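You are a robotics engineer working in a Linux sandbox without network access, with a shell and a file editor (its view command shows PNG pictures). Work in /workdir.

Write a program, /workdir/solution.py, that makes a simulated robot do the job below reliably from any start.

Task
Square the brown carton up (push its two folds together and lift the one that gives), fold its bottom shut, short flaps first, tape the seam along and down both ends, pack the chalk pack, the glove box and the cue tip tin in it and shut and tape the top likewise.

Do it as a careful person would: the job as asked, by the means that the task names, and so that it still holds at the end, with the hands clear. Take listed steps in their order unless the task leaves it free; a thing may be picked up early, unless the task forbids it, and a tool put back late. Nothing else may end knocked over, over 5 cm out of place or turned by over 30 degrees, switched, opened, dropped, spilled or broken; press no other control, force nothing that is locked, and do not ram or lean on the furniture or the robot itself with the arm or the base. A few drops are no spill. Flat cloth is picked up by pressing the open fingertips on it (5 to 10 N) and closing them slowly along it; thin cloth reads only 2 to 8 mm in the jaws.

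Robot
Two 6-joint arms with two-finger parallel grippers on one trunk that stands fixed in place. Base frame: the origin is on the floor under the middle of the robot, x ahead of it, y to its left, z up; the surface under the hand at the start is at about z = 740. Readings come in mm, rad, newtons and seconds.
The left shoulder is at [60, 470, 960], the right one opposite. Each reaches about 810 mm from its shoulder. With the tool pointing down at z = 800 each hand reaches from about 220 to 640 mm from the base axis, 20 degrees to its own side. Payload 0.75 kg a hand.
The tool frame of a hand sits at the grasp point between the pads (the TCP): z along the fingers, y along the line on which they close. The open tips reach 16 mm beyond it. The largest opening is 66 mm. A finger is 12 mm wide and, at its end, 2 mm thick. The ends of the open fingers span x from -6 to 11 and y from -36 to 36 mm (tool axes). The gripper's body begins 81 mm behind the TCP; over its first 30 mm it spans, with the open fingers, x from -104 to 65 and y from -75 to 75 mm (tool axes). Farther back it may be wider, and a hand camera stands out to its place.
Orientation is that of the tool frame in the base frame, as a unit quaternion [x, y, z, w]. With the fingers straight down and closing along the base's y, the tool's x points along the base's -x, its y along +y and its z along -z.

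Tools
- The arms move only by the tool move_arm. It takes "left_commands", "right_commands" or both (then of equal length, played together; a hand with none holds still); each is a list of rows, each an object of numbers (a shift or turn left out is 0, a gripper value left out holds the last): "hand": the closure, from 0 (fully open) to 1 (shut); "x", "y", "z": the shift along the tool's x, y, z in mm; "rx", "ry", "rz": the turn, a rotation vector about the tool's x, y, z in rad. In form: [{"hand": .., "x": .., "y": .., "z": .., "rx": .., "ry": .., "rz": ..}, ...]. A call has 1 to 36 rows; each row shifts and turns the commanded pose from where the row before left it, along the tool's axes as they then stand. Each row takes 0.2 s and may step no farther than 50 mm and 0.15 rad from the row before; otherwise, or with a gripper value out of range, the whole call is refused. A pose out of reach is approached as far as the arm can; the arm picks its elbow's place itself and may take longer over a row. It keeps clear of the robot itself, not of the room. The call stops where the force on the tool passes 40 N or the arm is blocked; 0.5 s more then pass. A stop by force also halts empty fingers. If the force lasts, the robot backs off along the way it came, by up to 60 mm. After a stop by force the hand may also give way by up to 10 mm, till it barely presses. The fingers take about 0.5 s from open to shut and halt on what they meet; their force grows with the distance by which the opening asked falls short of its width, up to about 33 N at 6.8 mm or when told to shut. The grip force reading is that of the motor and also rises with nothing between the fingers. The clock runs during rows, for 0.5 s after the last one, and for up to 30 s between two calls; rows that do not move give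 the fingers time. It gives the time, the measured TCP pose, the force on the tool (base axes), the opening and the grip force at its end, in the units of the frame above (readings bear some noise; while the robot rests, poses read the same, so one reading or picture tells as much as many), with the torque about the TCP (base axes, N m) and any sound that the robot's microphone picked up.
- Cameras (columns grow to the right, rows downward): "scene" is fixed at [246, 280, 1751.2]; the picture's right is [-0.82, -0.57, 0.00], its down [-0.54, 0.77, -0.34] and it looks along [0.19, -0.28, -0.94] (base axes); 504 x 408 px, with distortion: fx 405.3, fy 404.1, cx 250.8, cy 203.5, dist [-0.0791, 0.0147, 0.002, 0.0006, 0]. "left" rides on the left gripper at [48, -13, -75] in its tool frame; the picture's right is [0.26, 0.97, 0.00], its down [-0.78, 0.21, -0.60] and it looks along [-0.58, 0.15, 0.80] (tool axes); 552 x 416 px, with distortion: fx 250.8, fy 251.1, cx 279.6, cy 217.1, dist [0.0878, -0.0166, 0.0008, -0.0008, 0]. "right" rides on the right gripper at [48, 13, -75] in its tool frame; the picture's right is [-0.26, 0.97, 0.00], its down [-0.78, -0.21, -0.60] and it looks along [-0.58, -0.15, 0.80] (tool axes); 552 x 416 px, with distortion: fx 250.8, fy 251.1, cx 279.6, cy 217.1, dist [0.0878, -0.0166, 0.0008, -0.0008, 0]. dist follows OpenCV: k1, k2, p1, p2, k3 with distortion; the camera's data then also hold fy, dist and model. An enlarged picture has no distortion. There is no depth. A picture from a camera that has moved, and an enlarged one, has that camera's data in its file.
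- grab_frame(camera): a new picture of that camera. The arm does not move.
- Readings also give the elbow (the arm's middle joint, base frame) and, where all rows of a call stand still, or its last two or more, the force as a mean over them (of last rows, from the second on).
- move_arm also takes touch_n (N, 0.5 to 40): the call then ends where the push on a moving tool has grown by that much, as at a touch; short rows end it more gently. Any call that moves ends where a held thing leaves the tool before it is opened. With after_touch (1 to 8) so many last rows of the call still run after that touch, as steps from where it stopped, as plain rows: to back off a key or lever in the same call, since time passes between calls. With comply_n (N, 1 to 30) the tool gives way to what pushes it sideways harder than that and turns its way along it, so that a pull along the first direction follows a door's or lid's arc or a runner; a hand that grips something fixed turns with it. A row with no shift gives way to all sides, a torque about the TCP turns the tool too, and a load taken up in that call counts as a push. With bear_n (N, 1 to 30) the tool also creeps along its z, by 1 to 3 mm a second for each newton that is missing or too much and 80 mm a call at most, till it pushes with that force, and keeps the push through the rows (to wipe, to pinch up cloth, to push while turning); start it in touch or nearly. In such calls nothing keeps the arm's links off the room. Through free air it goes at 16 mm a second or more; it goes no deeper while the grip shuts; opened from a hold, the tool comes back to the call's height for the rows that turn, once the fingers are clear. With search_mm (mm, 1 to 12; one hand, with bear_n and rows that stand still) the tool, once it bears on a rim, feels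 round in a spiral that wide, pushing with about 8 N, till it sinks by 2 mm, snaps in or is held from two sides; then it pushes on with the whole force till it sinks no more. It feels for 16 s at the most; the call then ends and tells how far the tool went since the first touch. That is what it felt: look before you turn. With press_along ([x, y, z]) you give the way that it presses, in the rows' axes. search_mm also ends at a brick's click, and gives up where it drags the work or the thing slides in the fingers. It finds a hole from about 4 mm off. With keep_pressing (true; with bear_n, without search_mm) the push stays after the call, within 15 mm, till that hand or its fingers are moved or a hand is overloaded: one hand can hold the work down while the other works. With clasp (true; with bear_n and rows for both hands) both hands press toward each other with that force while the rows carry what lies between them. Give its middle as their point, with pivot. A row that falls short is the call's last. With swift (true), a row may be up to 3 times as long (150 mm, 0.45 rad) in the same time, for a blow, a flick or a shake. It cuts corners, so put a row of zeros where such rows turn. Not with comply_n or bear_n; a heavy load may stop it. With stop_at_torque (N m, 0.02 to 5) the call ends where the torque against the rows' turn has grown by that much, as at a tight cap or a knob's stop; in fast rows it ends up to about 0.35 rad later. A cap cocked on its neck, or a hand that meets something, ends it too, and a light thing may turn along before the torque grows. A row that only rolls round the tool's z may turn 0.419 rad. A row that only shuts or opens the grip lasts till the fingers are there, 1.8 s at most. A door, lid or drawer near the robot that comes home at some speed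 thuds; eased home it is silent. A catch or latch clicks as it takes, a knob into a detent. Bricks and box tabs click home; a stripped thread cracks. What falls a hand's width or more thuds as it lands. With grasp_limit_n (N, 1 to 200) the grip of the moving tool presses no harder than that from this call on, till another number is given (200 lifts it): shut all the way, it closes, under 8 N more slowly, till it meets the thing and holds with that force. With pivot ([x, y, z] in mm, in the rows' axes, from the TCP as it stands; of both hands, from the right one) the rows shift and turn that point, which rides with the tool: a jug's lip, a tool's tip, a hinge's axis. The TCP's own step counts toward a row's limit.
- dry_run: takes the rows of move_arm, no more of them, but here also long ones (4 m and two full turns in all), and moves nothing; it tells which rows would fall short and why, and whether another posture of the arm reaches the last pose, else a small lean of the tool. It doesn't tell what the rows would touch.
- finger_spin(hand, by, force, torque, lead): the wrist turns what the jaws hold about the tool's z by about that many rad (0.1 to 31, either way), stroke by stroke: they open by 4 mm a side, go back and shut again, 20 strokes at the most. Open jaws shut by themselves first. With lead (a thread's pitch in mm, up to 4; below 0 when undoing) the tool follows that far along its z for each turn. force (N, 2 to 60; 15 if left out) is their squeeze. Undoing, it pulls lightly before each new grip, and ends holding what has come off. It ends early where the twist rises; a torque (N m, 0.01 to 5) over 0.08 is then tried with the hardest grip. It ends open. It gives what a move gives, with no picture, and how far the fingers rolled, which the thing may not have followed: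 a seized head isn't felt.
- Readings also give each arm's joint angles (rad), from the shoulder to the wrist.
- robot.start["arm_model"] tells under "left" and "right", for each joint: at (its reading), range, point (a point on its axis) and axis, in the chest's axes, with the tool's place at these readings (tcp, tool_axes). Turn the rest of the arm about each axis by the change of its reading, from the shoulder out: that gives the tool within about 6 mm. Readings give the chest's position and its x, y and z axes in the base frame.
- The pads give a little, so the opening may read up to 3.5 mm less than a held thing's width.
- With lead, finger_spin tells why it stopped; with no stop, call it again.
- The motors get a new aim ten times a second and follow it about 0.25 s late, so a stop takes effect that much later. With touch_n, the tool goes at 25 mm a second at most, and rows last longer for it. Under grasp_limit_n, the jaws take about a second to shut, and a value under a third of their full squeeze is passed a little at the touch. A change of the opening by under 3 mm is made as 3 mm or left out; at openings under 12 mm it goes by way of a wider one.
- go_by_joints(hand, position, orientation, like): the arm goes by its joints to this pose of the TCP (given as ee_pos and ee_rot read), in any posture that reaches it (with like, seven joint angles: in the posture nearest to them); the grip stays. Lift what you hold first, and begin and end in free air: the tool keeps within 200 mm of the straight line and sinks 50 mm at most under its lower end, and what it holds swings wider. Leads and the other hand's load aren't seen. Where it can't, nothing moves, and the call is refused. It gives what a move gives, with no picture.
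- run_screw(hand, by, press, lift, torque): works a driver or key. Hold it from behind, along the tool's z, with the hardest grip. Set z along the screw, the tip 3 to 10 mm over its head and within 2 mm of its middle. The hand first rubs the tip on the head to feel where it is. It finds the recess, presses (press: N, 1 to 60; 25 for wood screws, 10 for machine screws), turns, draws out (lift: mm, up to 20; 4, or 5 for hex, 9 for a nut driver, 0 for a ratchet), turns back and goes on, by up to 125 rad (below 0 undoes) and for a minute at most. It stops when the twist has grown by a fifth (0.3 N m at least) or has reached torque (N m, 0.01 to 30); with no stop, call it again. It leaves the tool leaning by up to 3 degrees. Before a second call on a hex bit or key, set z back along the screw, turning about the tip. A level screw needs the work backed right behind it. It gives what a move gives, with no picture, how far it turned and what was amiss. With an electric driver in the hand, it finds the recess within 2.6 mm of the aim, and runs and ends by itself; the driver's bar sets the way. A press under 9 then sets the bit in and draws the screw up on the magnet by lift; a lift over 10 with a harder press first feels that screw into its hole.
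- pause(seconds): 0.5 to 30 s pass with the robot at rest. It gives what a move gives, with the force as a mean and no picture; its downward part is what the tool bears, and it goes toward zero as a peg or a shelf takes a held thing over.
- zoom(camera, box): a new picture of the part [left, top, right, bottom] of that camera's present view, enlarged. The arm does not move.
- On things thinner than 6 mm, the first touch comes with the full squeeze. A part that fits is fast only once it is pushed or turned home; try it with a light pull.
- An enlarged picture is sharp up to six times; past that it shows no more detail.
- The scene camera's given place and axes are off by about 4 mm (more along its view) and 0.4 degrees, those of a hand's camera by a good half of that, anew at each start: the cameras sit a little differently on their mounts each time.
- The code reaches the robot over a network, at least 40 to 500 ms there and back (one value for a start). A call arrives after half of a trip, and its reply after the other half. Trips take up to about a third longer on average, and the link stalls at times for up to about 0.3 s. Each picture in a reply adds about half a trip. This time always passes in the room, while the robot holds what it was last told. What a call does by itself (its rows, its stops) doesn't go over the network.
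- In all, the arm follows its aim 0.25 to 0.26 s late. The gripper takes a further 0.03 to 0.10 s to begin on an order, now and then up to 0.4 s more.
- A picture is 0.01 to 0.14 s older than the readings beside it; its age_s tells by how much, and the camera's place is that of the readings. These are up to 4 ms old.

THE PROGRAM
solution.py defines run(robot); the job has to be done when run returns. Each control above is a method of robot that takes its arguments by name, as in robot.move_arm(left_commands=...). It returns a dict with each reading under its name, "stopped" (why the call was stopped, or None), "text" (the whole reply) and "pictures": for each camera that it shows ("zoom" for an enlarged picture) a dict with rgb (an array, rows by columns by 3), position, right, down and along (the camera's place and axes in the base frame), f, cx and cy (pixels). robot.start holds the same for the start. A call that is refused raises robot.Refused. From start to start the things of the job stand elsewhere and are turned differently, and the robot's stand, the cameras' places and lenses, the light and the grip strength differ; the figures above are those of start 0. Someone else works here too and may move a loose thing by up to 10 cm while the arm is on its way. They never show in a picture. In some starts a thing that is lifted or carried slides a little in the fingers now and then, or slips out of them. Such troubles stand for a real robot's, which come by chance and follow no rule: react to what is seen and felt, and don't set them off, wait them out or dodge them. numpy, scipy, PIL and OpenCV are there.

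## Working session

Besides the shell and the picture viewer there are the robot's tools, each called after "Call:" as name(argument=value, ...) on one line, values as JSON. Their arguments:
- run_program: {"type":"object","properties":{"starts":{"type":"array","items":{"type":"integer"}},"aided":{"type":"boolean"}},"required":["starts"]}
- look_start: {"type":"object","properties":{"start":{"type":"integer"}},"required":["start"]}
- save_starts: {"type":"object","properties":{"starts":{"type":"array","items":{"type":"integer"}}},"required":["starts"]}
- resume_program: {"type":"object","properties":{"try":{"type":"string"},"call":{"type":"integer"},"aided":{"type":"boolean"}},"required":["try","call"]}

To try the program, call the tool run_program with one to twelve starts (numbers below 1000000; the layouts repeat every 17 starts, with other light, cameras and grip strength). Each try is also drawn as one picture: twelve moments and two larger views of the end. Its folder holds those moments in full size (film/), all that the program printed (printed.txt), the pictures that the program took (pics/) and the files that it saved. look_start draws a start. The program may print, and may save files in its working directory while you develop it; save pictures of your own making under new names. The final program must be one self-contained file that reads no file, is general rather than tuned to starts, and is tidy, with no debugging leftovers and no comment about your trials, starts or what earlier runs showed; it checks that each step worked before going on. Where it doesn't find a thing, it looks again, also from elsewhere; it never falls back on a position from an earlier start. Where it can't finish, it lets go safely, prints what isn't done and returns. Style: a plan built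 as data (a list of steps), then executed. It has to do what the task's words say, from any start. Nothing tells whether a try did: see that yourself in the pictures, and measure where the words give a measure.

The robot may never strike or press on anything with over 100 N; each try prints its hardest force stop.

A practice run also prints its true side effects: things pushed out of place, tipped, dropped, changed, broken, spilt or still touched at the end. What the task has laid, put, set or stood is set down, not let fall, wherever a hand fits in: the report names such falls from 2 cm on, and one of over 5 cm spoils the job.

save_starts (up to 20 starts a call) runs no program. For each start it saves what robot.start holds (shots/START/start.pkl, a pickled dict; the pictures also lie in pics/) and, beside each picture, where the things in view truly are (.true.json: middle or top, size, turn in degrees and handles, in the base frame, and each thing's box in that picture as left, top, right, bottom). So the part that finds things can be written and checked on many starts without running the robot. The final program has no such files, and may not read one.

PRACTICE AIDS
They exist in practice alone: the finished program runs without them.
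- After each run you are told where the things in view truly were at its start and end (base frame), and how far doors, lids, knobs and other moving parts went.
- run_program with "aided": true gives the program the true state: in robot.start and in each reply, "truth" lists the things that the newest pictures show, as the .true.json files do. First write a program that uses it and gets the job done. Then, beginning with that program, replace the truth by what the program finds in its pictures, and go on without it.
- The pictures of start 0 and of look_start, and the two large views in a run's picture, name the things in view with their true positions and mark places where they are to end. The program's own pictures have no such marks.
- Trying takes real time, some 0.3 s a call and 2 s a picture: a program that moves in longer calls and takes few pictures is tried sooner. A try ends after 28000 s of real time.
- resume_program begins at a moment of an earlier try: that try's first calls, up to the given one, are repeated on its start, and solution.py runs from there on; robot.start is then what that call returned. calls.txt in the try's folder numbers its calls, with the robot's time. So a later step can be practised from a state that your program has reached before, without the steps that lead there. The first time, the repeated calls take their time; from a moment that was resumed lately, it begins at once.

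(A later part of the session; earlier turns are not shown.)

```bash
cd /workdir; cat src/p5_items.py; cat src/p6_carton.py
```

```text
# ---------------------------------------------------------------- loose things

ITEMS = (TIN, GLOVE, CHALK)
PACKING_POSE = np.array([400.0, -20, 0])
PACKING_TILT = 28
FLOOR = 2 * BOARD

Grasp = namedtuple("Grasp", "aim way tilt along rise")


def closure_for(opening):
    return max(0.0, 1 - opening / 66)


def body_of(name, pose):
    """A plain box round a loose thing."""
    size = KINDS[name].size
    return on_table(Boxes.of(drum((0, 0, 12), 25.5, 24, 4) if name == TIN else block((0, 0, size[2] / 2), size)), pose)


def grasp_on(name, pose, way, tilt, along, rise=0):
    """A grasp across a thing, the fingertips leaning along it in the direction `way`, the camera below."""
    ahead, size = heading(way), KINDS[name].size
    p = np.array([pose[0], pose[1], TABLE + max(size[2] - 6, 23) + rise]) + ahead * along
    return Grasp(Aim(p, frame(leaning(ahead, tilt), -ahead), grip=closure_for(size[1] + 16)), way, tilt, along, rise)


def backed(aim, distance):
    return aim.but(-aim.R[:, 2] * distance)


def neighbours(job, name):
    return [body_of(other, job.things[other]) for other in ITEMS if other != name and other not in job.packed]


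def gap_to(shapes, name, pose):
    """How far a thing lying there would keep from the shapes."""
    corners = body_of(name, pose).corners().reshape(-1, 3)
    outline = np.vstack([(corners + np.roll(corners, k, 0)) / 2 for k in (0, 2, 4)])
    return min((shape.distance(outline) for shape in shapes), default=np.inf)


def grasp_room(job, name, aim, carton):
    """How freely the left hand gets to a grasp and away: the least of joint margin and clearance."""
    arm = job.arms["left"]
    ease = arm.ease([backed(aim, 100), aim, aim.but(Z * 40), backed(aim.but(Z * 40), 70)])
    if ease < 0:
        return ease
    points = aim.p + HAND_POINTS @ aim.R.T
    sweep = np.vstack([points, points + Z * 40] + [points - aim.R[:, 2] * d for d in (15, 50, 100)])
    return min([ease, room_left(points[4:], TABLE, max(630, aim.p[0] + 50)), carton.distance(sweep) - 6]
               + [other.distance(sweep) for other in neighbours(job, name)])


def ways_along(name, pose):
    return range(0, 360, 15) if name == TIN else (pose[2], pose[2] + 180)


def packing_grasp(job, name, pose, carton, room=3):
    """The grasp by which a thing lying there can go straight into the carton, or None."""
    grasps = [grasp_on(name, pose, way, PACKING_TILT, 0 if name == TIN else 16) for way in ways_along(name, pose)]
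    rooms = [min(grasp_room(job, name, g.aim, carton), 12) - abs(wrap(g.way + 50)) / 100 for g in grasps]
    return grasps[int(np.argmax(rooms))] if max(rooms) > room else None


def shifting_grasp(job, name, pose, carton):
    """The plainest grasp that reaches a thing, or None."""
    reach = -(KINDS[name].size[0] / 2 - 26)
    grasps = [grasp_on(name, pose, way, tilt, along, rise) for way in ways_along(name, pose)
              for tilt in (0, 10, 20, 30, 40, 50) for along in {0, reach} for rise in (0, 7)]
    grasps.sort(key=lambda g: abs(g.tilt - 20) / 2 - g.along / 2 + abs(wrap(g.way + 40)) / 20 + 3 * g.rise)
    for least in (5, 1):
        for grasp in grasps:
            if grasp_room(job, name, grasp.aim, carton) > least:
                return grasp
    return None


def holds(job, hand, width):
    return width - 7 < job.arms[hand].opening < width + 4


def sighted(job, name, hand, target):
    """Corrects a thing's pose by a look from a hand that hovers near it; False if it is no longer there."""
    pose = job.things[name]
    seen = find_thing(job.views(target, 60 + KINDS[name].size[0] / 2, [hand]), name, pose)
    if seen is None or norm(seen[:2] - pose[:2]) > 15 or abs(wrap(seen[2] - pose[2], KINDS[name].period or 1)) > 8:
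        return False
    job.things[name] = seen
    return True


def close_in(job, name, grasp):
    """Nears a grasp in stages, with a look at each; gives it as corrected, or None if the thing is no longer there."""
    job.travel(left=backed(grasp.aim, 100))
    yaw = job.things[name][2]
    if not sighted(job, name, "left", grasp.aim.p):
        return None
    pose = job.things[name]
    grasp = grasp_on(name, pose, grasp.way + wrap(pose[2] - yaw, 180), *grasp[2:])
    job.move(20, 1, left=backed(grasp.aim, 45))
    if has_moved(job.views(grasp.aim.p, 150, ["left"]), name, pose):
        return None
    job.move((15, 8), 1, left=[backed(grasp.aim, 30), grasp.aim])
    return grasp


def pick_up(job, name, choose):
    """Takes a thing with the left hand; gives the grasp, or None if there is none."""
    arm, width = job.arms["left"], KINDS[name].size[1]
    for _ in range(5):
        grasp = choose(job, name, job.things[name], job.carton.shape())
        if grasp is None:
            return None
        grasp = close_in(job, name, grasp)
        if grasp:
            job.grip("left", 1, grasp_limit_n=25)
        if grasp and holds(job, "left", width):
            arm.weight = 0.6
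            arm.carried = (body_of(name, job.things[name]).corners().reshape(-1, 3) - grasp.aim.p) @ grasp.aim.R
            job.held["left"], job.grasp = name, grasp
            lifted = grasp.aim.but(Z * 40, grip=1)
            job.move((10, 20), left=[lifted, backed(lifted, 70)])
            if holds(job, "left", width):
                return grasp
        release(job, "left", 66)
        job.withdraw()
        job.locate([name], "left")
    raise Setback(f"the {name} could not be taken")


def release(job, hand, opening):
    arm = job.arms[hand]
    job.held.pop(hand, None)
    arm.weight, arm.carried = 0.0, np.zeros((0, 3))
    job.grip(hand, closure_for(opening))


def in_the_way(job, name, pose):
    """Whether a thing lies where the carton is to be squared, turned and packed."""
    corners = body_of(name, pose).corners().reshape(-1, 3)
    near_fold = job.carton.stance == LYING and any(abs(a) < 110 and b < 175 for a, b in map(job.carton.local, corners))
    return near_fold or ((corners[:, 0] < 600) & (corners[:, 1] < 165)).any()


def open_carton():
    return Carton(UPRIGHT, PACKING_POSE, flaps=(-35, 0, -35, 0)).shape()


def lies_ready(job, name, pose, room=3):
    return not in_the_way(job, name, pose) and packing_grasp(job, name, pose, open_carton(), room) is not None


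def free_spot(job, name, grasp):
    """The nearest handy place for a thing held so, and the aim that sets it down there."""
    carton = job.carton.shape()
    spots = [np.array([x, y, way], float) for x in range(310, 531, 30) for y in range(220, 431, 30) for way in (-60, -30, 0, -90)]
    spots.sort(key=lambda s: norm(s[:2] - job.things[name][:2]) + abs(wrap(s[2] - grasp.way)))
    for gap, room in ((45, 10), (25, 8), (25, 4)):
        for spot in spots:
            if gap_to(neighbours(job, name) + [carton], name, spot) > gap and lies_ready(job, name, spot, room):
                aim = grasp_on(name, spot, spot[2], *grasp[2:]).aim.but(grip=1)
                if grasp_room(job, name, aim, carton) > 3:
                    return spot, aim
    raise Setback(f"there is no room to put the {name} aside")


def set_down(job):
    """Sets what the left hand holds down at a handy place."""
    name = job.held.get("left")
    if name is None:
        return
    if not holds(job, "left", KINDS[name].size[1]):
        return release(job, "left", 66)
    spot, aim = free_spot(job, name, job.grasp)
    job.travel(left=backed(aim.but(Z * 40), 70))
    job.move((20, 10, 4), 1, left=[aim.but(Z * 40), aim.but(Z * 10), aim.but(-Z * 3)])
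    release(job, "left", KINDS[name].size[1] + 16)
    job.things[name] = spot
    job.move((10, 25), left=[backed(aim.but(grip=None), 35), backed(aim.but(grip=None), 100)])


def hooking_path(job, name, pose):
    """The left fingers' way down behind a thing and back towards the shoulder with it, or None."""
    middle = np.array([pose[0], pose[1], TABLE + 12])
    outwards = np.degrees(np.arctan2(*(middle - shoulder("left"))[1::-1]))
    way, beyond = heading(outwards), heading(outwards + (name != TIN) * wrap(pose[2] + 90 - outwards, 180))

    def claw(back, up, tilt):
        p = middle + beyond * (KINDS[name].size[1] / 2 + 13 - back) + Z * up
        return Aim(p, frame(leaning(way, tilt), -way), grip=0.75, at=Z * 16)

    paths = [[backed(claw(0, 50, tilt), 60), claw(0, 35, tilt), claw(0, 0, tilt), claw(90, 0, tilt / 2), claw(80, 90, tilt / 2)]
             for tilt in range(20, 57, 4)]
    path = max(paths, key=lambda path: min(job.arms["left"].ease(path), 10))
    return path if job.arms["left"].ease(path) > 0 else None


def hook(job, name):
    """Draws a thing nearer that lies too far off to be grasped; False if that is out of reach too."""
    pose = job.things[name]
    path = hooking_path(job, name, pose)
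    if path is None:
        return False
    hover, over, *draw = path
    job.travel(left=hover)
    job.move(20, 1, left=over)
    job.move((8, 8, 20), left=hover if has_moved(job.views(over.p, 150, ["left"]), name, pose) else draw)
    return True


def shift_thing(job, name):
    """Brings a thing to a handy place, or at least nearer; False if it is out of reach."""
    if pick_up(job, name, shifting_grasp) is None:
        return hook(job, name)
    set_down(job)
    return True


def make_ready(job, names):
    """Moves things until each of those named lies out of the way and handy to be packed."""
    loose = [name for name in ITEMS if name not in job.packed]
    for _ in range(9):
        job.locate(loose, "left")
        awkward = [name for name in names if not lies_ready(job, name, job.things[name])]
        if not awkward:
            return
        awkward.sort(key=lambda name: (shifting_grasp(job, name, job.things[name], job.carton.shape()) is None,
                                       norm(job.things[name][:2] - shoulder("left")[:2])))
        if not any(shift_thing(job, name) for name in awkward):
            raise Setback("out of reach: " + ", ".join(awkward))
    raise Setback("the things do not come to lie handy")


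# ---------------------------------------------------------------- squaring and turning the carton

FOLDING_POSE = np.array([410.0, -30, 90])
TAPING_POSE = {INVERTED: np.array([342.0, -112, 0]), UPRIGHT: np.array([372.0, -120, 5])}

# The carton's skew, the fingers' lean and opening, their push sideways and down.
BENDING_PAST_SQUARE = ((98, -10, 24, 3, 14), (100, -10, 35, 3, 14), (102, -10, 46, 3, 13), (112, 8, 46, 1.5, 10),
                       (124, 18, 46, 0.5, 7), (135, 20, 46, 0, 6))
BACK_TO_SQUARE = ((120, 20, 46, 0, 3), (105, 20, 46, 0, 2), (92, 20, 46, 0, 0))


def both(poses):
    """Turns a list of {hand: aim} into {hand: list of aims}."""
    return {hand: [pose[hand] for pose in poses] for hand in poses[0]}


def stopper(c, across, height, lean=24, push=ZERO):
    """The left fingertips, which stop the fold that stays on the table."""
    ahead, left = c.axes
    stretch = np.interp(norm(c.point(0, LENGTH / 2, 960) - shoulder("left")), [500, 560, 680], [-14, 0, 20])
    R = turn(-left * stretch) @ frame(leaning(-left, lean), -ahead)
    return Aim(c.point(0, across, TABLE + height), R, push, 1, np.array([0, -2, 16.0]))


def lifter(c, skew, push=ZERO):
    """The right fingers, a little apart: the lower tip meets the flat fold, later the corner nests between both."""
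    ahead, left = c.axes
    lean, opening = np.interp(skew, [20, 85], [25, 40]), 24
    top = opening * min(1 / cos(lean), cos(lean) + sin(lean) * cos(skew) / sin(max(skew, 1)))
    nested = np.clip((skew - 20) / 50, 0, 1)
    at = np.array([2, opening / 2 - top * cos(lean), 16 - top * sin(lean) * nested])
    fold = c.point(0, -LENGTH / 2 - WIDTH * cos(skew), TABLE + BOARD + WIDTH * sin(skew))
    outside = (Z - left * (1 + cos(skew))) * BOARD * nested
    return Aim(fold + outside, frame(leaning(left, lean), -ahead), push, closure_for(opening), at)


def presser(c, skew, lean, opening, side, down):
    """The right hand's upper fingertip on the uppermost wall, the other clear of the corner, which would pinch it."""
    ahead, left = c.axes
    p = c.point(0, 22 - LENGTH / 2 - WIDTH * cos(skew), TABLE + 2 * BOARD + WIDTH * sin(skew))
    return Aim(p, frame(leaning(left, lean), -ahead), left * side - Z * down, closure_for(opening), np.array([2, opening / 2, 16]))


def squeeze(c, skew, rise=0.0, effort=1.0):
    """Both hands pushing the folds together along the carton's diagonal."""
    left = c.axes[1]
    line = unit(stopper(c, 110, BOARD).p - lifter(c, skew).p) * np.interp(skew, [10, 20, 45, 70], [15, 12, 7, 5]) * effort
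    return {"left": stopper(c, 110, 0, 24 + skew / 5, -left * (line @ left) * min(1, (100 - skew) / 30) - Z),
            "right": lifter(c, skew, line - Z * np.interp(skew, [45, 88], [0, 11])).but(Z * rise)}


def spare_span(job):
    """How much farther apart the two hands are than they should be."""
    left, right = job.arms.values()
    return norm(left.aim.p + left.error() - right.aim.p - right.error()) - norm(left.aim.p - right.aim.p)


def pop_open(job, height):
    """Pushes the folds together, the free one at the seam between its two layers, and lifts it; True if it gives."""
    c = job.approach_carton(lambda c: {"left": stopper(c, 122, 60), "right": lifter(c, c.skew).but(Z * 55 - c.axes[1] * 15)})
    left, arm = c.axes[1], job.arms["right"]
    aim, rise = lifter(c, c.skew).but(-left * 9), 0.0
    if c.skew < 10:
        job.move((12, 4), 1, left=stopper(c, 120, 0), right=[aim, replace(aim, p=aim.p * [1, 1, 0] + Z * TABLE, push=-Z * 3)])
        wanted = arm.aim.p[2] + arm.error()[2] + height + WIDTH * (sin(c.skew) - sin(2))
        rise = wanted - aim.p[2]
        for near in (3, 6):
            job.move(3, 1, left=stopper(c, 118 - near, 0, push=-Z), right=aim.but(left * near + Z * rise))
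            rise += wanted - arm.aim.p[2] - arm.error()[2]
    else:
        job.move(12, left=stopper(c, 120, 0), right=aim)
    job.move(4, 1, **both([squeeze(c, c.skew, rise, 0.2), squeeze(c, c.skew, rise)]))
    path = [squeeze(c, skew, rise) for skew in (c.skew, 6, 10, 15, 20, 30, 40) if skew >= c.skew]
    if spare_span(job) > -15:
        job.move(9, 1, **both(path))
        if abs(spare_span(job)) < 12:
            return True
        job.move(12, **both(path[::-1] + [squeeze(c, c.skew, rise, 0.1)]))
    job.withdraw()
    return False


def square(job):
    """Opens the flat carton and bends it past square, so that it springs back to square."""
    if abs(job.locate_carton().skew - 90) < 5:
        return
    if not any(pop_open(job, height) for height in (8, 10, 6.5, 9)):
        raise Setback("the fold does not give")
    c = job.carton
    left = c.axes[1]
    job.move(9, **both([squeeze(c, skew) for skew in (50, 60, 70, 80, 88) if skew > min(c.skew, 85)]))
    job.move(25, left=[stopper(c, 125, 40, 40), stopper(c, 170, 150, 30), stopper(c, 220, 200, 20)])
    job.move(10, right=[lifter(c, 96, left * 3.5 - Z * 14)] + [presser(c, *stage) for stage in BENDING_PAST_SQUARE])
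    job.wait(20)
    job.move((15, 15, 10, 25), right=[presser(c, *stage) for stage in BACK_TO_SQUARE] + [backed(presser(c, 90, 20, 46, 0, 0), 90)])
    job.carton = replace(c, skew=90.0)
    if abs(job.locate_carton().skew - 90) > 5:
        raise Setback(f"the carton stands at {job.carton.skew:.0f} degrees")


@dataclass
class Tumble:
    """A turn of the carton, clasped between the two left fingertips and the shut right ones."""
    start: np.ndarray
    end: np.ndarray
    half: float
    above: float
    roll: float
    angle: float
    tilts: tuple
    height: object

    def hands(self, t, gap=0.0, push=0.0, lift=0.0):
        x, y, yaw = self.start + (self.end - self.start) * t
        swivel = turn(Z * yaw)
        R = swivel @ turn(Y * self.angle * t)
        middle = np.array([x, y, TABLE + self.height(t) + lift])
        tilt = np.interp(t, np.linspace(0, 1, len(self.tilts)), self.tilts)
        return {hand: Aim(middle + R @ [0, s * (self.half + gap), self.above],
                          R @ turn(Y * self.roll) @ turn(X * s * tilt) @ frame(-s * Y, -Z),
                          -s * push * R[:, 1], 0.1 if hand == "left" else 1, Z * 16) for hand, s in SIDE.items()}

    def hovers(self):
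        return self.hands(0, 45, lift=50)

    def perform(self, job, push=10):
        job.move((25, 8, 8), **both([self.hands(0, 22), self.hands(0), self.hands(0, push=push)]))
        job.move(20, **both([self.hands(t, push=push, lift=12) for t in np.linspace(0, 1, int(abs(self.angle) / 7) + 2)]))
        job.move((5, 8, 10, 35), **both([self.hands(1, push=push, lift=-2), self.hands(1, lift=-2), self.hands(1, 25),
                                         self.hands(1, 70, lift=60)]))


def onto_its_top(c):
    return Tumble(c.pose, FOLDING_POSE - [0, 0, 90], LENGTH / 2 + BOARD, 15, 10, 90, (12, 6, 0),
                  lambda t: 127 * sin(90 * t) + 78.5 * cos(90 * t))


def onto_its_bottom(c):
    return Tumble(np.array([*c.pose[:2], wrap(c.pose[2], 180)]), PACKING_POSE, WIDTH / 2 + BOARD, 0, 180, -180, (4, 7, 8, 8, 10, 17),
                  lambda t: max(114 * sin(180 * t) + depth * cos(180 * t) for depth in (MIDDLE[INVERTED], -MIDDLE[UPRIGHT])))


def tumble(job, plan, result):
    """Clasps the carton between both hands and turns it over into the stance of `result`."""
    job.locate_carton()
    before = job.approach_carton(lambda c: plan(c).hovers())
    plan(before).perform(job)
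    try:
        job.carton = result
        if job.locate_carton().stance == UPRIGHT and shows_taped_seam(job, replace(before, pose=job.carton.pose)):
            raise Setback("the carton has not turned over")
    except Setback:
        job.carton = before
        raise


def stands_at(c, pose, tolerance):
    return norm(c.pose[:2] - pose[:2]) < tolerance and abs(wrap(c.pose[2] - pose[2], 180)) < tolerance / 3


def carry(job, pose, tolerance):
    """Lifts the standing carton over to a pose by its long walls, unless it is near enough."""
    def plan(c):
        return Tumble(facing(c, X).pose, pose, WIDTH / 2 + BOARD, 5, 0, 0, (14,), lambda t: MIDDLE[c.stance])

    for _ in range(3):
        job.carton = facing(job.locate_carton(), X)
        if stands_at(job.carton, pose, tolerance):
            return
        plan(job.approach_carton(lambda c: plan(c).hovers())).perform(job)
        job.carton = replace(job.carton, pose=pose)
    raise Setback("the carton does not come to its place")


def swing_path(c, pose, side, sense):
    """The aims of a hand that pinches a long flap (side -1 or 1) and draws the carton round to a pose."""
    angle = c.flaps[1 + side]
    path = []
    for t in np.linspace(0, 1, int(abs(pose[2] - c.pose[2]) / 7) + 2):
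        now = replace(c, pose=c.pose + (pose - c.pose) * t)
        ahead, left = now.axes
        up = Z * cos(angle) - left * side * sin(angle)
        path.append(Aim(now.point(0, side * (WIDTH + BOARD) / 2, c.crease) + up * 57, frame(-up, ahead * sense)))
    return path


def best_swing(job, c, pose):
    options = [(hand, target, swing_path(c, target, side, sense)) for hand in SIDE for side in (1, -1) for sense in (1, -1)
               for target in (np.array([*pose[:2], pose[2] + half]) for half in range(-720, 721, 180))
               if abs(target[2] - c.pose[2]) < 130]

    def merit(option):
        hand, target, path = option
        ease = job.arms[hand].ease([backed(path[0], 55)] + path + [backed(path[-1], 55)])
        return min(ease, 10) - abs(target[2] - c.pose[2]) / 100

    return max(options, key=merit)


def swing(job, pose, tolerance):
    """Draws the standing carton round to a pose by one of its long flaps, unless it is near enough."""
    for _ in range(4):
        c = job.locate_carton()
        if stands_at(c, pose, tolerance):
            return

        def hovers(c):
            hand, _, path = best_swing(job, c, pose)
            return {hand: backed(path[0], 55).but(grip=0.3)}

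        hand, target, path = best_swing(job, job.approach_carton(hovers), pose)
        job.move(15, **{hand: path[0]})
        job.grip(hand, 1, 3, grasp_limit_n=200)
        job.move(12, **{hand: [aim.but(Z * 2) for aim in path[1:]]})
        job.grip(hand, 0.3, 3)
        job.move(20, **{hand: backed(path[-1], 55)})
        job.carton = replace(job.carton, pose=target)
    raise Setback("the carton does not come round")


# ---------------------------------------------------------------- flaps

def facing(c, direction):
    """The same carton with its heading reversed, if need be, so that it runs along a direction."""
    if c.axes[0] @ direction > 0:
        return c
    return replace(c, pose=np.array([*c.pose[:2], wrap(c.pose[2] + 180)]), flaps=c.flaps[2:] + c.flaps[:2])


def on_flap(crease, out, angle, radius, off):
    """A point off a flap's outer face, and that face's normal."""
    normal = out * cos(angle) + Z * sin(angle)
    return crease + radius * (Z * cos(angle) - out * sin(angle)) + normal * (BOARD / 2 + off), normal


def short_flap_tips(c, angles, radius=45, off=0, effort=1):
    ahead, left = c.axes
    aims = {}
    for (hand, s), angle in zip(SIDE.items(), np.broadcast_to(angles, 2)):
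        out = ahead * s
        p, normal = on_flap(c.point(s * (LENGTH + BOARD) / 2, -3, c.crease - LONG_CREASE + SHORT_CREASE), out, angle, radius, off)
        R = frame(leaning(-out, np.interp(angle, [0, 90, 140], [50, 25, 1])), -out) @ turn(Z * 55 * s)
        push = -normal * effort * np.interp(angle, [0, 50, 130, 155], [0, 3, 4.5, 7])
        aims[hand] = Aim(p, R, push, 1, np.array([np.interp(angle, [0, 60], [5, -5]), 0, 16]))
    return aims


def fold_short_flaps(job, farthest):
    """Bends both short flaps far into the carton, so that they spring back to level."""
    swing(job, FOLDING_POSE, 25)
    job.carton = facing(job.carton, Y)

    def start(c):
        return np.minimum([c.flaps[1], c.flaps[3]], 60) - 5

    c = job.approach_carton(lambda c: short_flap_tips(c, start(c), 55, 40))
    job.move(12, **both([short_flap_tips(c, angles) for angles in np.linspace(start(c), farthest, 14)]))
    job.wait(5)
    job.move((15,) * 5 + (30,), **both([short_flap_tips(c, angle, effort=(angle - 80) / 100) for angle in np.linspace(145, 80, 5)]
                                       + [short_flap_tips(c, 45, 110, 60, 0)]))
    job.carton = replace(c, flaps=(c.flaps[0], 88, c.flaps[2], 88))
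    if min(job.locate_carton().flaps[1::2]) < 68:
        raise Setback("a short flap still stands up")


def long_flap_tips(c, angles, radius=55, off=0, effort=1):
    aims = {}
    for (hand, s), angle in zip(SIDE.items(), np.broadcast_to(angles, 2)):
        out = c.axes[1] * s
        p, normal = on_flap(c.point(0, s * (WIDTH + BOARD) / 2, c.crease), out, angle, radius, off)
        R = frame(leaning(-out, np.interp(angle, [-30, 0, 90], [75, 65, 50])), -out)
        push = -normal * effort * np.interp(angle, [-30, 0, 50, 80, 92], [0, 1, 4, 6, 9])
        aims[hand] = Aim(p, R, push, 0.5, np.array([np.interp(angle, [0, 40], [5, -5]), 0, 16]))
    return aims


def fold_long_flaps(job):
    """Presses both long flaps down flat, so that they stay well over and one hand can shut them."""
    swing(job, TAPING_POSE[job.carton.stance], 12)
    job.carton = facing(job.carton, X)

    def start(c):
        return np.array([c.flaps[2], c.flaps[0]]) - 5

    c = job.approach_carton(lambda c: long_flap_tips(c, start(c), 60, 50))
    first = np.linspace(start(c), max(start(c).max(), 10), 4)
    job.move(10, **both([long_flap_tips(c, angles) for angles in [*first, *np.linspace(first[-1], 92, 10)]]))
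    job.wait(8)
    job.move((15, 15, 15, 30), **both([long_flap_tips(c, angle, effort=(angle - 50) / 60) for angle in (80, 65, 50)]
                                      + [long_flap_tips(c, 50, 70, 60, 0)]))
    job.carton = replace(c, flaps=(50, 88, 50, 88))
    if min(job.locate_carton().flaps[0::2]) < 44:
        raise Setback("a long flap springs back too far")


def spreading_tips(c, angle, lift=0.0):
    aims = {}
    for hand, s in SIDE.items():
        out = c.axes[1] * s
        p, normal = on_flap(c.point(0, s * (WIDTH + BOARD) / 2, c.crease), out, angle, 50, -BOARD)
        push = normal * np.interp(angle, [-60, -20, 0], [5, 3, 0])
        aims[hand] = Aim(p + Z * lift, frame(leaning(-out, 20), -out), push, 1, np.array([-6, 0, 14.0]))
    return aims


def spread_long_flaps(job):
    """Bends the long flaps outwards to make room for the hand."""
    swing(job, PACKING_POSE, 25)
    job.carton = facing(job.carton, X)
    c = job.approach_carton(lambda c: spreading_tips(c, 16, 70))
    job.move((15, 8), **both([spreading_tips(c, angle) for angle in np.linspace(16, -64, 9)]))
    job.wait(5)
    job.move((12, 12, 25), **both([spreading_tips(c, -30), spreading_tips(c, -5), spreading_tips(c, -5, 80)]))
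    job.carton = replace(c, flaps=(-30, c.flaps[1], -30, c.flaps[3]))
    if max(job.locate_carton().flaps[0::2]) > -14:
        raise Setback("a long flap does not stay spread")
```

```bash
cd /workdir; cat src/p2_see.py
```

```text
# ---------------------------------------------------------------- shapes

class Boxes:
    """A shape made of boxes: their centres, their axes (as rows) and their half sizes."""

    CORNERS = np.array([[i, j, k] for i in (-1, 1) for j in (-1, 1) for k in (-1, 1)], float)

    def __init__(self, centres, axes, halves):
        self.centres, self.axes, self.halves = (np.asarray(v, float) for v in (centres, axes, halves))

    @classmethod
    def of(cls, parts):
        return cls(*zip(*parts))

    def placed(self, R, origin):
        return Boxes(self.centres @ R.T + origin, self.axes @ R.T, self.halves)

    def corners(self):
        return self.centres[:, None] + (self.CORNERS * self.halves[:, None]) @ self.axes

    def distance(self, points):
        local = np.abs(np.einsum("bij,nbj->nbi", self.axes, points[:, None] - self.centres)) - self.halves
        return float((np.linalg.norm(np.maximum(local, 0), axis=2) + np.minimum(local.max(2), 0)).min())

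    def without(self, box):
        return Boxes(*(np.delete(v, box, 0) for v in (self.centres, self.axes, self.halves)))

    def hit_by(self, origin, rays, reach=np.inf):
        start = np.einsum("bij,bj->bi", self.axes, origin - self.centres)
        step = (rays @ self.axes.reshape(-1, 3).T).reshape(len(rays), len(start), 3) + 1e-12
        a, b = (-self.halves - start) / step, (self.halves - start) / step
        return (np.minimum(np.maximum(a, b).min(2), reach) > np.maximum(np.minimum(a, b).max(2), 0)).any(1)

    def marks(self, spacing):
        """Points along the edges, as the box, the axis of the edge and the place in the box."""
        found = []
        for b, half in enumerate(self.halves):
            for k in np.nonzero(half > 3.5)[0]:
                n = max(2, int(2 * half[k] / spacing))
                for t in ((np.arange(n) + 0.5) / n * 2 - 1) * (half[k] - 2):
                    for s1, s2 in ((1, 1), (1, -1), (-1, 1), (-1, -1)):
                        place = half.copy()
                        place[k], place[k - 1], place[k - 2] = t, s1 * half[k - 1], s2 * half[k - 2]
                        found.append((b, k, place))
        return [np.array(v) for v in zip(*found)]

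    def points(self, box, place):
        return self.centres[box] + np.einsum("ni,nij->nj", place, self.axes[box])


def block(centre, size):
    return [(centre, np.eye(3), np.array(size) / 2)]


def drum(centre, radius, height, n=8):
    half = [radius, radius * np.tan(np.pi / 2 / n), height / 2]
    return [(centre, about_z(np.pi * k / n), half) for k in range(n)]


LENGTH, WIDTH, BOARD, FLAP = 220.0, 150.0, 3.5, 76.0
LONG_CREASE, SHORT_CREASE = 50.75, 46.5


def tube(skew, lower=(0, 0, 0, 0), upper=(0, 0, 0, 0)):
    """The carton round its middle, its length along x; flaps count from -y, +x, +y, -x, inward positive."""
    a, b = X * LENGTH / 2, heading(180 - skew) * WIDTH / 2
    parts = []
    for i, (middle, along) in enumerate(((-b, a), (a, b), (b, -a), (-a, -b))):
        d = unit(along)
        out = cross(d, Z)
        middle = middle + out * BOARD / 2
        crease, half_flap = (SHORT_CREASE, 72.0) if i % 2 else (LONG_CREASE, 107.2)
        parts.append((middle, [d, out, Z], [norm(along) + 0.4, BOARD / 2, crease]))
        for end, angle in ((-Z, lower[i]), (Z, upper[i])):
            u = end * cos(angle) - out * sin(angle)
            parts.append((middle + end * crease + u * FLAP / 2, [d, cross(u, d), u], [half_flap, BOARD / 2, FLAP / 2]))
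    return Boxes.of(parts)


LYING, INVERTED, UPRIGHT = "lying", "inverted", "upright"
MIDDLE = {INVERTED: 126.25, UPRIGHT: 52.5}


@dataclass
class Carton:
    """The carton's stance, pose, skew and upper flaps.

    Lying, the pose is that of the wall it lies on, with the open ends along the heading;
    else it is that of its middle, with the seam along the heading.
    """
    stance: str
    pose: np.ndarray
    skew: float = 90.0
    flaps: tuple = (0, 0, 0, 0)
    taped: bool = False

    @property
    def axes(self):
        return heading(self.pose[2]), heading(self.pose[2] + 90)

    @property
    def crease(self):
        return TABLE + MIDDLE[self.stance] + LONG_CREASE

    def point(self, along, across, z):
        ahead, left = self.axes
        return np.array([self.pose[0], self.pose[1], z]) + ahead * along + left * across

    def local(self, point):
        return np.array([(point - self.point(0, 0, 0)) @ axis for axis in self.axes])

    def numbers(self):
        return np.array([*self.pose, self.skew, *self.flaps], float)

    def given(self, numbers):
        return replace(self, pose=np.array(numbers[:3]), skew=numbers[3], flaps=tuple(numbers[4:]))

    def shape(self):
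        if self.stance == LYING:
            middle = Z * BOARD + (Z * sin(self.skew) - Y * cos(self.skew)) * WIDTH / 2
            return on_table(tube(self.skew).placed(np.column_stack([Y, Z, X]), middle), self.pose)
        lower = (90 if self.stance == UPRIGHT else 0,) * 4
        return on_table(tube(self.skew, lower, self.flaps).placed(np.eye(3), Z * MIDDLE[self.stance]), self.pose)


GUN_MIDDLE = 28.5
TAPE_ROLL = drum((36, 9, GUN_MIDDLE), 53.5, 48)


def gun_handle(length):
    """So much of the rounded handle as lies next to the roll."""
    middle = (-24 - length / 2, -17, GUN_MIDDLE)
    return block(middle, (length, 24, 24)) + block(middle, (length - 2, 18, 30))


# Each colour is one or more ranges: middle hue, half their width and least saturation.
CARD = ((30.5, 7.5, 0.32),)
RED = ((2, 9, 0.3),)
WARM = ((15, 27, 0.25),)
ORANGE = ((17.5, 5.5, 0.38), (21, 6, 0.79))
GREEN = ((130, 30, 0.28),)
BLUE = ((218, 22, 0.28),)

Kind = namedtuple("Kind", "colour shape size period")
CHALK, GLOVE, TIN, GUN, CARTON = "chalk pack", "glove box", "cue tip tin", "tape gun", "carton"
KINDS = {
    CHALK: Kind(BLUE, Boxes.of(block((0, 0, 13), (96, 49, 26))), (96, 49, 26), 180),
    GLOVE: Kind(GREEN, Boxes.of(block((0, 0, 16), (80, 44, 32))), (80, 44, 32), 180),
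    TIN: Kind(ORANGE, Boxes.of(drum((0, 0, 20), 25.3, 8, 6)), (51, 51, 24), 0),
    GUN: Kind(WARM, Boxes.of(TAPE_ROLL + gun_handle(129)), (307, 125, 58), 360),
}
# The tape roll's colour is too like the card's to search by, so the gun is sought by its red hub and handle.
SOUGHT = {**KINDS, GUN: Kind(RED, Boxes.of(drum((36, 9, 50), 38, 6) + gun_handle(129)), (240, 76, 58), 360)}


def on_table(shape, pose):
    return shape.placed(turn(Z * pose[2]), [pose[0], pose[1], TABLE])


# ---------------------------------------------------------------- seeing

def ramp(v):
    return np.clip(v, 0, 1)


def tint(rgb, colour):
    """How surely, from 0 to 1, white-balanced pixels are of a colour."""
    hue, saturation, value = np.moveaxis(cv2.cvtColor(rgb, cv2.COLOR_RGB2HSV), -1, 0)
    depth = np.max([np.minimum((half - np.abs(wrap(hue - middle))) / 2, (saturation - least) / 0.08)
                    for middle, half, least in colour], 0)
    return ramp(depth + 0.5) * ramp((value - 0.22) / 0.12)


def table_grey(rgb):
    rgb = rgb[::2, ::2].reshape(-1, 3) + 2.0
    grey = (np.ptp(np.log(rgb), axis=1) < 0.16) & (rgb.mean(1) > 65)
    return np.median(rgb[grey], 0) if grey.sum() > 1500 else None


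Match = namedtuple("Match", "box place ray normal pixel")


class View:
    """A picture, undistorted and white-balanced, with the place of its camera."""

    def __init__(self, camera, picture, white, joints):
        self.camera, self.joints = camera, joints
        self.f, self.centre = picture["f"], np.array([picture["cx"], picture["cy"]])
        rgb = np.ascontiguousarray(picture["rgb"])
        if picture.get("dist") is not None:
            given, wanted = (np.array([[self.f, 0, self.centre[0]], [0, fy, self.centre[1]], [0, 0, 1]])
                             for fy in (picture.get("fy", self.f), self.f))
            rgb = cv2.undistort(rgb, given, np.array(picture["dist"], float), None, wanted)
        self.rgb = (cv2.GaussianBlur(rgb.astype(np.float32), (0, 0), 0.5) + 2) / np.float32(white)
        self.size = np.array(rgb.shape[1::-1])
        u, _, v = np.linalg.svd(np.column_stack([picture["right"], picture["down"], picture["along"]]))
        self.given = self.C, self.R = np.array(picture["position"], float), u @ v
        self.dusk = 0.38
        self.votes = {}

    def lit(self, rgb):
        """Pixels darker than `dusk` may be the robot, so they say nothing about what is behind."""
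        return ramp((rgb.mean(-1) - self.dusk) / 0.12)

    def corrected(self, trim):
        """The camera's true place, from six numbers for its mount and six for its arm's joints."""
        C, R = self.given
        if self.joints is None:
            return C + trim[:3], turn(trim[3:6]) @ R
        p0, R0 = forward(self.camera, self.joints)
        p1, R1 = forward(self.camera, self.joints + np.radians(trim[6:]))
        return p1 + R1 @ (R0.T @ (C - p0) + trim[:3]), R1 @ turn(trim[3:6]) @ R0.T @ R

    def pixels(self, rays):
        return np.clip(self.centre + self.f * rays[..., :2] / np.maximum(rays[..., 2:], 1e-3), -8000, 8000)

    def project(self, points):
        return self.pixels((points - self.C) @ self.R)

    def sample(self, pixels):
        return cv2.remap(self.rgb, pixels.astype(np.float32), None, cv2.INTER_LINEAR, borderValue=(0.01,) * 3)

    def vote(self, colour):
        """Per pixel: for the colour (1), against it (-1) or silent (0)."""
        if colour not in self.votes:
            own = cv2.morphologyEx(tint(self.rgb, colour), cv2.MORPH_CLOSE, np.ones((3, 3)))
            self.votes[colour] = own - (1 - own) * self.lit(self.rgb)
        return self.votes[colour]

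    def cover(self, corners, colour):
        """The votes within a shape's outline and the outline's area, both in square mm."""
        rays = (corners - self.C) @ self.R
        pixels = self.pixels(rays)
        low = np.clip(pixels.min((0, 1)), 0, self.size).astype(int)
        high = np.clip(pixels.max((0, 1)) + 2, 0, self.size).astype(int)
        if (high <= low).any():
            return np.zeros(2)
        mask = np.zeros((high - low)[::-1], np.uint8)
        for box in np.round((pixels - low) * 8).astype(np.int32):
            cv2.fillConvexPoly(mask, cv2.convexHull(box), 1, shift=3)
        area = cv2.countNonZero(mask) * (max(rays[..., 2].mean(), 50) / self.f) ** 2
        return area * np.array([cv2.mean(self.vote(colour)[low[1]:high[1], low[0]:high[0]], mask)[0], 1])

    def blobs(self, colour, height, least):
        """Where patches of a colour would lie if they were at that height."""
        _, _, stats, middles = cv2.connectedComponentsWithStats((self.vote(colour) > 0.5).astype(np.uint8))
        for area, middle in zip(stats[1:, 4], middles[1:]):
            ray = self.R @ np.append((middle - self.centre) / self.f, 1)
            depth = (height - self.C[2]) / min(ray[2], -1e-3)
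            if area > 12 and area * (depth / self.f) ** 2 > least:
                yield self.C + ray * depth

    def contrast(self, points, directions):
        """How plainly, from 0 to 1, the picture shows an edge of the given direction at each point."""
        pixels = self.project(points)
        along = self.project(points + directions) - pixels
        along /= np.linalg.norm(along, axis=1)[:, None] + 1e-9
        across = along[:, ::-1] * [-1, 1]
        rows = [np.log(0.06 + self.sample(pixels[:, None] + along[:, None] * s + across[:, None] * np.arange(-3, 4)[:, None]))
                for s in (-3, 0, 3)]
        steps = np.array([row[:, 2:] - row[:, :-2] for row in rows])
        steady = np.linalg.norm(steps.mean(0), axis=2) - 1.5 * np.linalg.norm(steps.std(0), axis=2)
        return ramp(steady.max(1) / 0.1)

    def match(self, shape, marks, colour, reach, camera):
        """Finds the picture's colour edges within so many pixels of the shape's outline."""
        (box, axis, place), (C, R) = marks, camera
        ray = shape.points(box, place) - C
        ray /= np.linalg.norm(ray, axis=1)[:, None]
        normal = np.cross(ray, shape.axes[box, axis])
        slant, pixels = np.linalg.norm(normal, axis=1), self.pixels(ray @ R)
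        k = np.nonzero((slant > 0.3) & (pixels > 4).all(1) & (pixels < self.size - 5).all(1))[0]
        ray, normal = ray[k], normal[k] / slant[k, None]
        ahead, behind = (shape.hit_by(C, ray + s / self.f * normal) for s in (0.15, -0.15))
        normal[ahead] *= -1
        k, ray, normal = (v[ahead != behind] for v in (k, ray, normal))
        bold = shape.hit_by(C, ray - 4 / self.f * normal) & ~shape.hit_by(C, ray + 5 / self.f * normal)
        k, ray, normal = k[bold], ray[bold] @ R, normal[bold] @ R
        pixel = ray[:, 2] ** 1.5 / self.f
        if not len(k):
            return Match(box[k], place[k], ray, normal, pixel)
        t = np.arange(-reach - 4, reach + 4.1, 0.5)
        rgb = self.sample(self.pixels(ray[:, None] + normal[:, None] * (t * pixel[:, None])[..., None]))
        own = tint(rgb, colour)
        inside, outside = (np.cumsum(np.pad(v, ((0, 0), (1, 0))), 1) for v in (own, (1 - own) * self.lit(rgb)))
        j = np.arange(8, len(t) - 8)
        clear = (inside[:, j - 1] - inside[:, j - 8]) * (outside[:, j + 9] - outside[:, j + 2]) / 49
        best = (clear * (1 - 0.25 * (t[j] / reach) ** 2)).argmax(1)
        rows = np.arange(len(k))
        across = (rgb - rgb.mean(2, keepdims=True))[rows[:, None], j[best][:, None] + np.arange(-7, 8)]
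        fall = np.einsum("nij,nj->ni", across[:, :-1] - across[:, 1:], across[:, :4].mean(1) - across[:, -4:].mean(1))
        fall = np.maximum(fall, 0) ** 2 + 1e-12
        shift = t[j[best]] + fall @ np.arange(-3.25, 3.5, 0.5) / fall.sum(1)
        ray = ray + normal * (shift * pixel)[:, None]
        good = clear[rows, best] > 0.55
        return Match(box[k][good], place[k][good], ray[good], normal[good], pixel[good])


def misfit(camera, shape, match):
    """How many pixels the shape's outline lies outside the matched edges."""
    ray = (shape.points(match.box, match.place) - camera[0]) @ camera[1]
    return ((ray / np.linalg.norm(ray, axis=1)[:, None] - match.ray) * match.normal).sum(1) / match.pixel


def least_squares(residuals, x, prior, spread, scale, rounds):
    """Robust Gauss-Newton with a Gaussian prior; gives the estimate and its standard deviations."""
    stiffness = np.diag((2 * scale / np.asarray(spread, float)) ** 2)
    for _ in range(rounds):
        r = residuals(x)
        J = np.column_stack([(residuals(x + 1e-3 * e) - r) / 1e-3 for e in np.eye(len(x))])
        w = 1 / (1 + (r / scale) ** 2)
        H = J.T @ (J * w[:, None]) + stiffness
        x = x - np.linalg.solve(H, J.T @ (w * r) + stiffness @ (x - prior))
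    return x, 2 * scale * np.sqrt(np.diag(np.linalg.inv(H)))


def cover(views, shape, colour):
    corners = shape.corners()
    return sum(view.cover(corners, colour) for view in views)


def climb(views, build, colour, x, steps, halvings):
    """Pattern search for the parameters whose outlines hold most of the colour and least else."""
    x, steps = np.array(x, float), np.array(steps, float)
    best = cover(views, build(x), colour)[0]
    for _ in range(halvings):
        for _ in range(12):
            before = best
            for move in np.diag(steps)[steps > 0]:
                for trial in (x + move, x - move):
                    score = cover(views, build(trial), colour)[0]
                    if score > best + 1:
                        x, best = trial, score
                        break
            if best == before:
                break
        steps /= 2
    return x, best


Fit = namedtuple("Fit", "x doubt edges share matches")


def refine(views, build, colour, x, spread, reaches=(8, 4, 3), spacing=9, nudge=0.25):
    """Fits the parameters to the colour edges; counts the edges that agree and their share of those found.

    Each camera may turn a little as well, since none is placed exactly.
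    """
    n, build = len(x), lru_cache(2)(build)
    prior = x = np.concatenate([x, np.zeros(2 * len(views))])
    spread = np.concatenate([spread, np.full(2 * len(views), nudge)])
    marks = build(tuple(x[:n])).marks(spacing)

    def cameras(trial):
        return [(view.C, view.R @ turn([*angles, 0])) for view, angles in zip(views, trial[n:].reshape(-1, 2))]

    def residuals(trial):
        shape = build(tuple(trial[:n]))
        return np.concatenate([misfit(camera, shape, match) for camera, match in zip(cameras(trial), matches)])

    for reach in reaches:
        matches = [view.match(build(tuple(x[:n])), marks, colour, reach, camera) for view, camera in zip(views, cameras(x))]
        x, doubt = least_squares(residuals, x, prior, spread, reach / 5, 3)
    agree = np.abs(residuals(x)) < 1.5
    return Fit(x[:n], doubt[:n], int(agree.sum()), agree.sum() / max(1, len(agree)), matches)


def search(views, kind, guess):
    """The rough pose at which a kind of thing explains most of its colour, or None."""
    def build(x):
        return on_table(kind.shape, x)

    seeds = []
    for view in views:
        for p in view.blobs(kind.colour, TABLE + 0.8 * kind.size[2], 0.15 * kind.size[1] ** 2):
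            if 200 < p[0] < 800 and abs(p[1]) < 750 and all(norm(p - s) > 30 for s in seeds):
                seeds.append(p)
    starts = [(p[0], p[1], yaw) for p in seeds for yaw in range(0, max(kind.period, 1), 60)]
    starts += [] if guess is None else [guess]
    if not starts:
        return None
    steps = np.array([kind.size[1] / 4, kind.size[1] / 4, 16 * bool(kind.period)])
    x, _ = max((climb(views, build, kind.colour, s, steps, 2) for s in starts), key=lambda r: r[1])
    return climb(views, build, kind.colour, x, steps / 4, 3)[0]


def find_thing(views, name, guess=None):
    """The pose (x, y, yaw) of a loose thing on the table, or None."""
    kind, x = KINDS[name], search(views, SOUGHT[name], guess)
    if x is None:
        return None
    fit = refine(views, lambda x: on_table(kind.shape, x), kind.colour, x, (10, 10, 10 if kind.period else 0.01), spacing=4)
    seen = max(view.cover(on_table(kind.shape, fit.x).corners(), kind.colour)[0] for view in views)
    if fit.edges < 15 or fit.share < 0.6 or fit.doubt.max() > 4 or seen < 0.3 * SOUGHT[name].size[1] ** 2:
        return None
    return np.array([fit.x[0], fit.x[1], wrap(fit.x[2], kind.period or 360)])


def has_moved(views, name, pose):
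    """Whether views from close by, which tell little along a long thing, show it away from its pose."""
    kind, seen = KINDS[name], search(views, SOUGHT[name], pose)
    if seen is None:
        return True
    along, across, spin = np.abs((seen - pose) @ turn(Z * pose[2]))
    return along > min(kind.size[0] / 3, 32) or across > 14 or abs(wrap(spin, kind.period or 1)) > 12


FLAP_ANGLES = np.arange(-60, 121, 3)
FLAP_RIM = np.array([(a, 1, 0) for a in np.linspace(-0.85, 0.85, 10)]
                    + [(a, b, 0) for a in (-1, 1) for b in np.linspace(-0.4, 0.8, 6)])


def flap_evidence(views, carton, i):
    """For each angle, how well the views show the free edges of an upper flap standing so."""
    box, points, directions = 3 * i + 2, [], []
    for angle in FLAP_ANGLES:
        shape = replace(carton, flaps=(angle,) * 4).shape()
        axes = shape.axes[box][[0, 2, 1]]
        points.append(shape.centres[box] + FLAP_RIM * shape.halves[box][[0, 2, 1]] @ axes)
        directions.append(axes[(FLAP_RIM[:, 1] < 1).astype(int)])
    points, directions, rest = np.vstack(points), np.vstack(directions), carton.shape().without(box)
    votes = sum((view.contrast(points, directions) - 0.3) * ~rest.hit_by(view.C, points - view.C, 0.995) for view in views)
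    return votes.reshape(len(FLAP_ANGLES), -1).sum(1)


def with_flaps_seen(views, carton):
    """The carton with each upper flap at the angle that the views support best."""
    for i in (0, 2) * 2 if min(carton.flaps[0::2]) > 35 else (0, 2, 1, 3) * 2:
        merit = flap_evidence(views, carton, i) - np.minimum(np.abs(FLAP_ANGLES - carton.flaps[i]) / 12, 3)
        carton = replace(carton, flaps=carton.flaps[:i] + (FLAP_ANGLES[merit.argmax()],) + carton.flaps[i + 1:])
    return carton


def find_carton(views, expected):
    """The carton near where and how it is expected, or None."""
    def build(x):
        return expected.given(x).shape()

    standing = expected.stance != LYING
    skew = 0 if standing or expected.skew < 10 else 8
    x, _ = climb(views, build, CARD, expected.numbers(), (20, 20, 8, skew, 0, 0, 0, 0), 5)
    spread = (10, 10, 5, 3 if standing else 0.05 + skew) + (0.01 if expected.taped else 4,) * 4
    fit = refine(views, build, CARD, x, spread)
    if standing and not expected.taped:
        x = with_flaps_seen(views, expected.given(np.r_[fit.x[:4], x[4:]])).numbers()
        fit = refine(views, build, CARD, x, spread[:4] + (1.5,) * 4)
    if fit.edges < 50 or fit.share < 0.7 or fit.doubt[:3].max() > 4.5:
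        return None
    return expected.given(fit.x)


def edges_of(view, shape):
    """Matches a shape in a view whose camera is only roughly placed; None if it does not fit well."""
    def build(x):
        return shape.placed(np.eye(3), np.array(x[:3]) - view.C).placed(turn(x[3:]), view.C)

    fit = refine([view], build, CARD, np.zeros(6), (20, 20, 20, 6, 6, 6), (30, 16, 8, 4, 3))
    return fit.matches[0] if fit.edges >= 50 and fit.share > 0.85 else None


def fit_trims(views, matches, carton):
    """Finds the cameras' mounts, the joints' offsets and the flat carton's pose that explain all edges."""
    arm = [2, 2, 3, 0.25, 0.25, 0.25, 3, 3, 3, 3, 3, 3]
    spread = [50, 50, 10] + [5, 5, 7, 0.5, 0.5, 0.5] + arm + arm
    parts = {"scene": slice(3, 9), "left": slice(9, 21), "right": slice(21, 33)}
    x = prior = np.concatenate([carton.pose, np.zeros(30)])
    flat = replace(carton, pose=ZERO).shape().placed(np.eye(3), -Z * TABLE)

    def residuals(trial):
        shape = on_table(flat, trial)
        return np.concatenate([misfit(v.corrected(trial[parts[v.camera]]), shape, m) for v, m in zip(views, matches)])

    for scale, rounds in ((4, 3), (2, 1), (0.6, 3)):
        x, _ = least_squares(residuals, x, prior, spread, scale, rounds)
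    return x[:3], {camera: x[part] for camera, part in parts.items()}, np.median(np.abs(residuals(x)))
```

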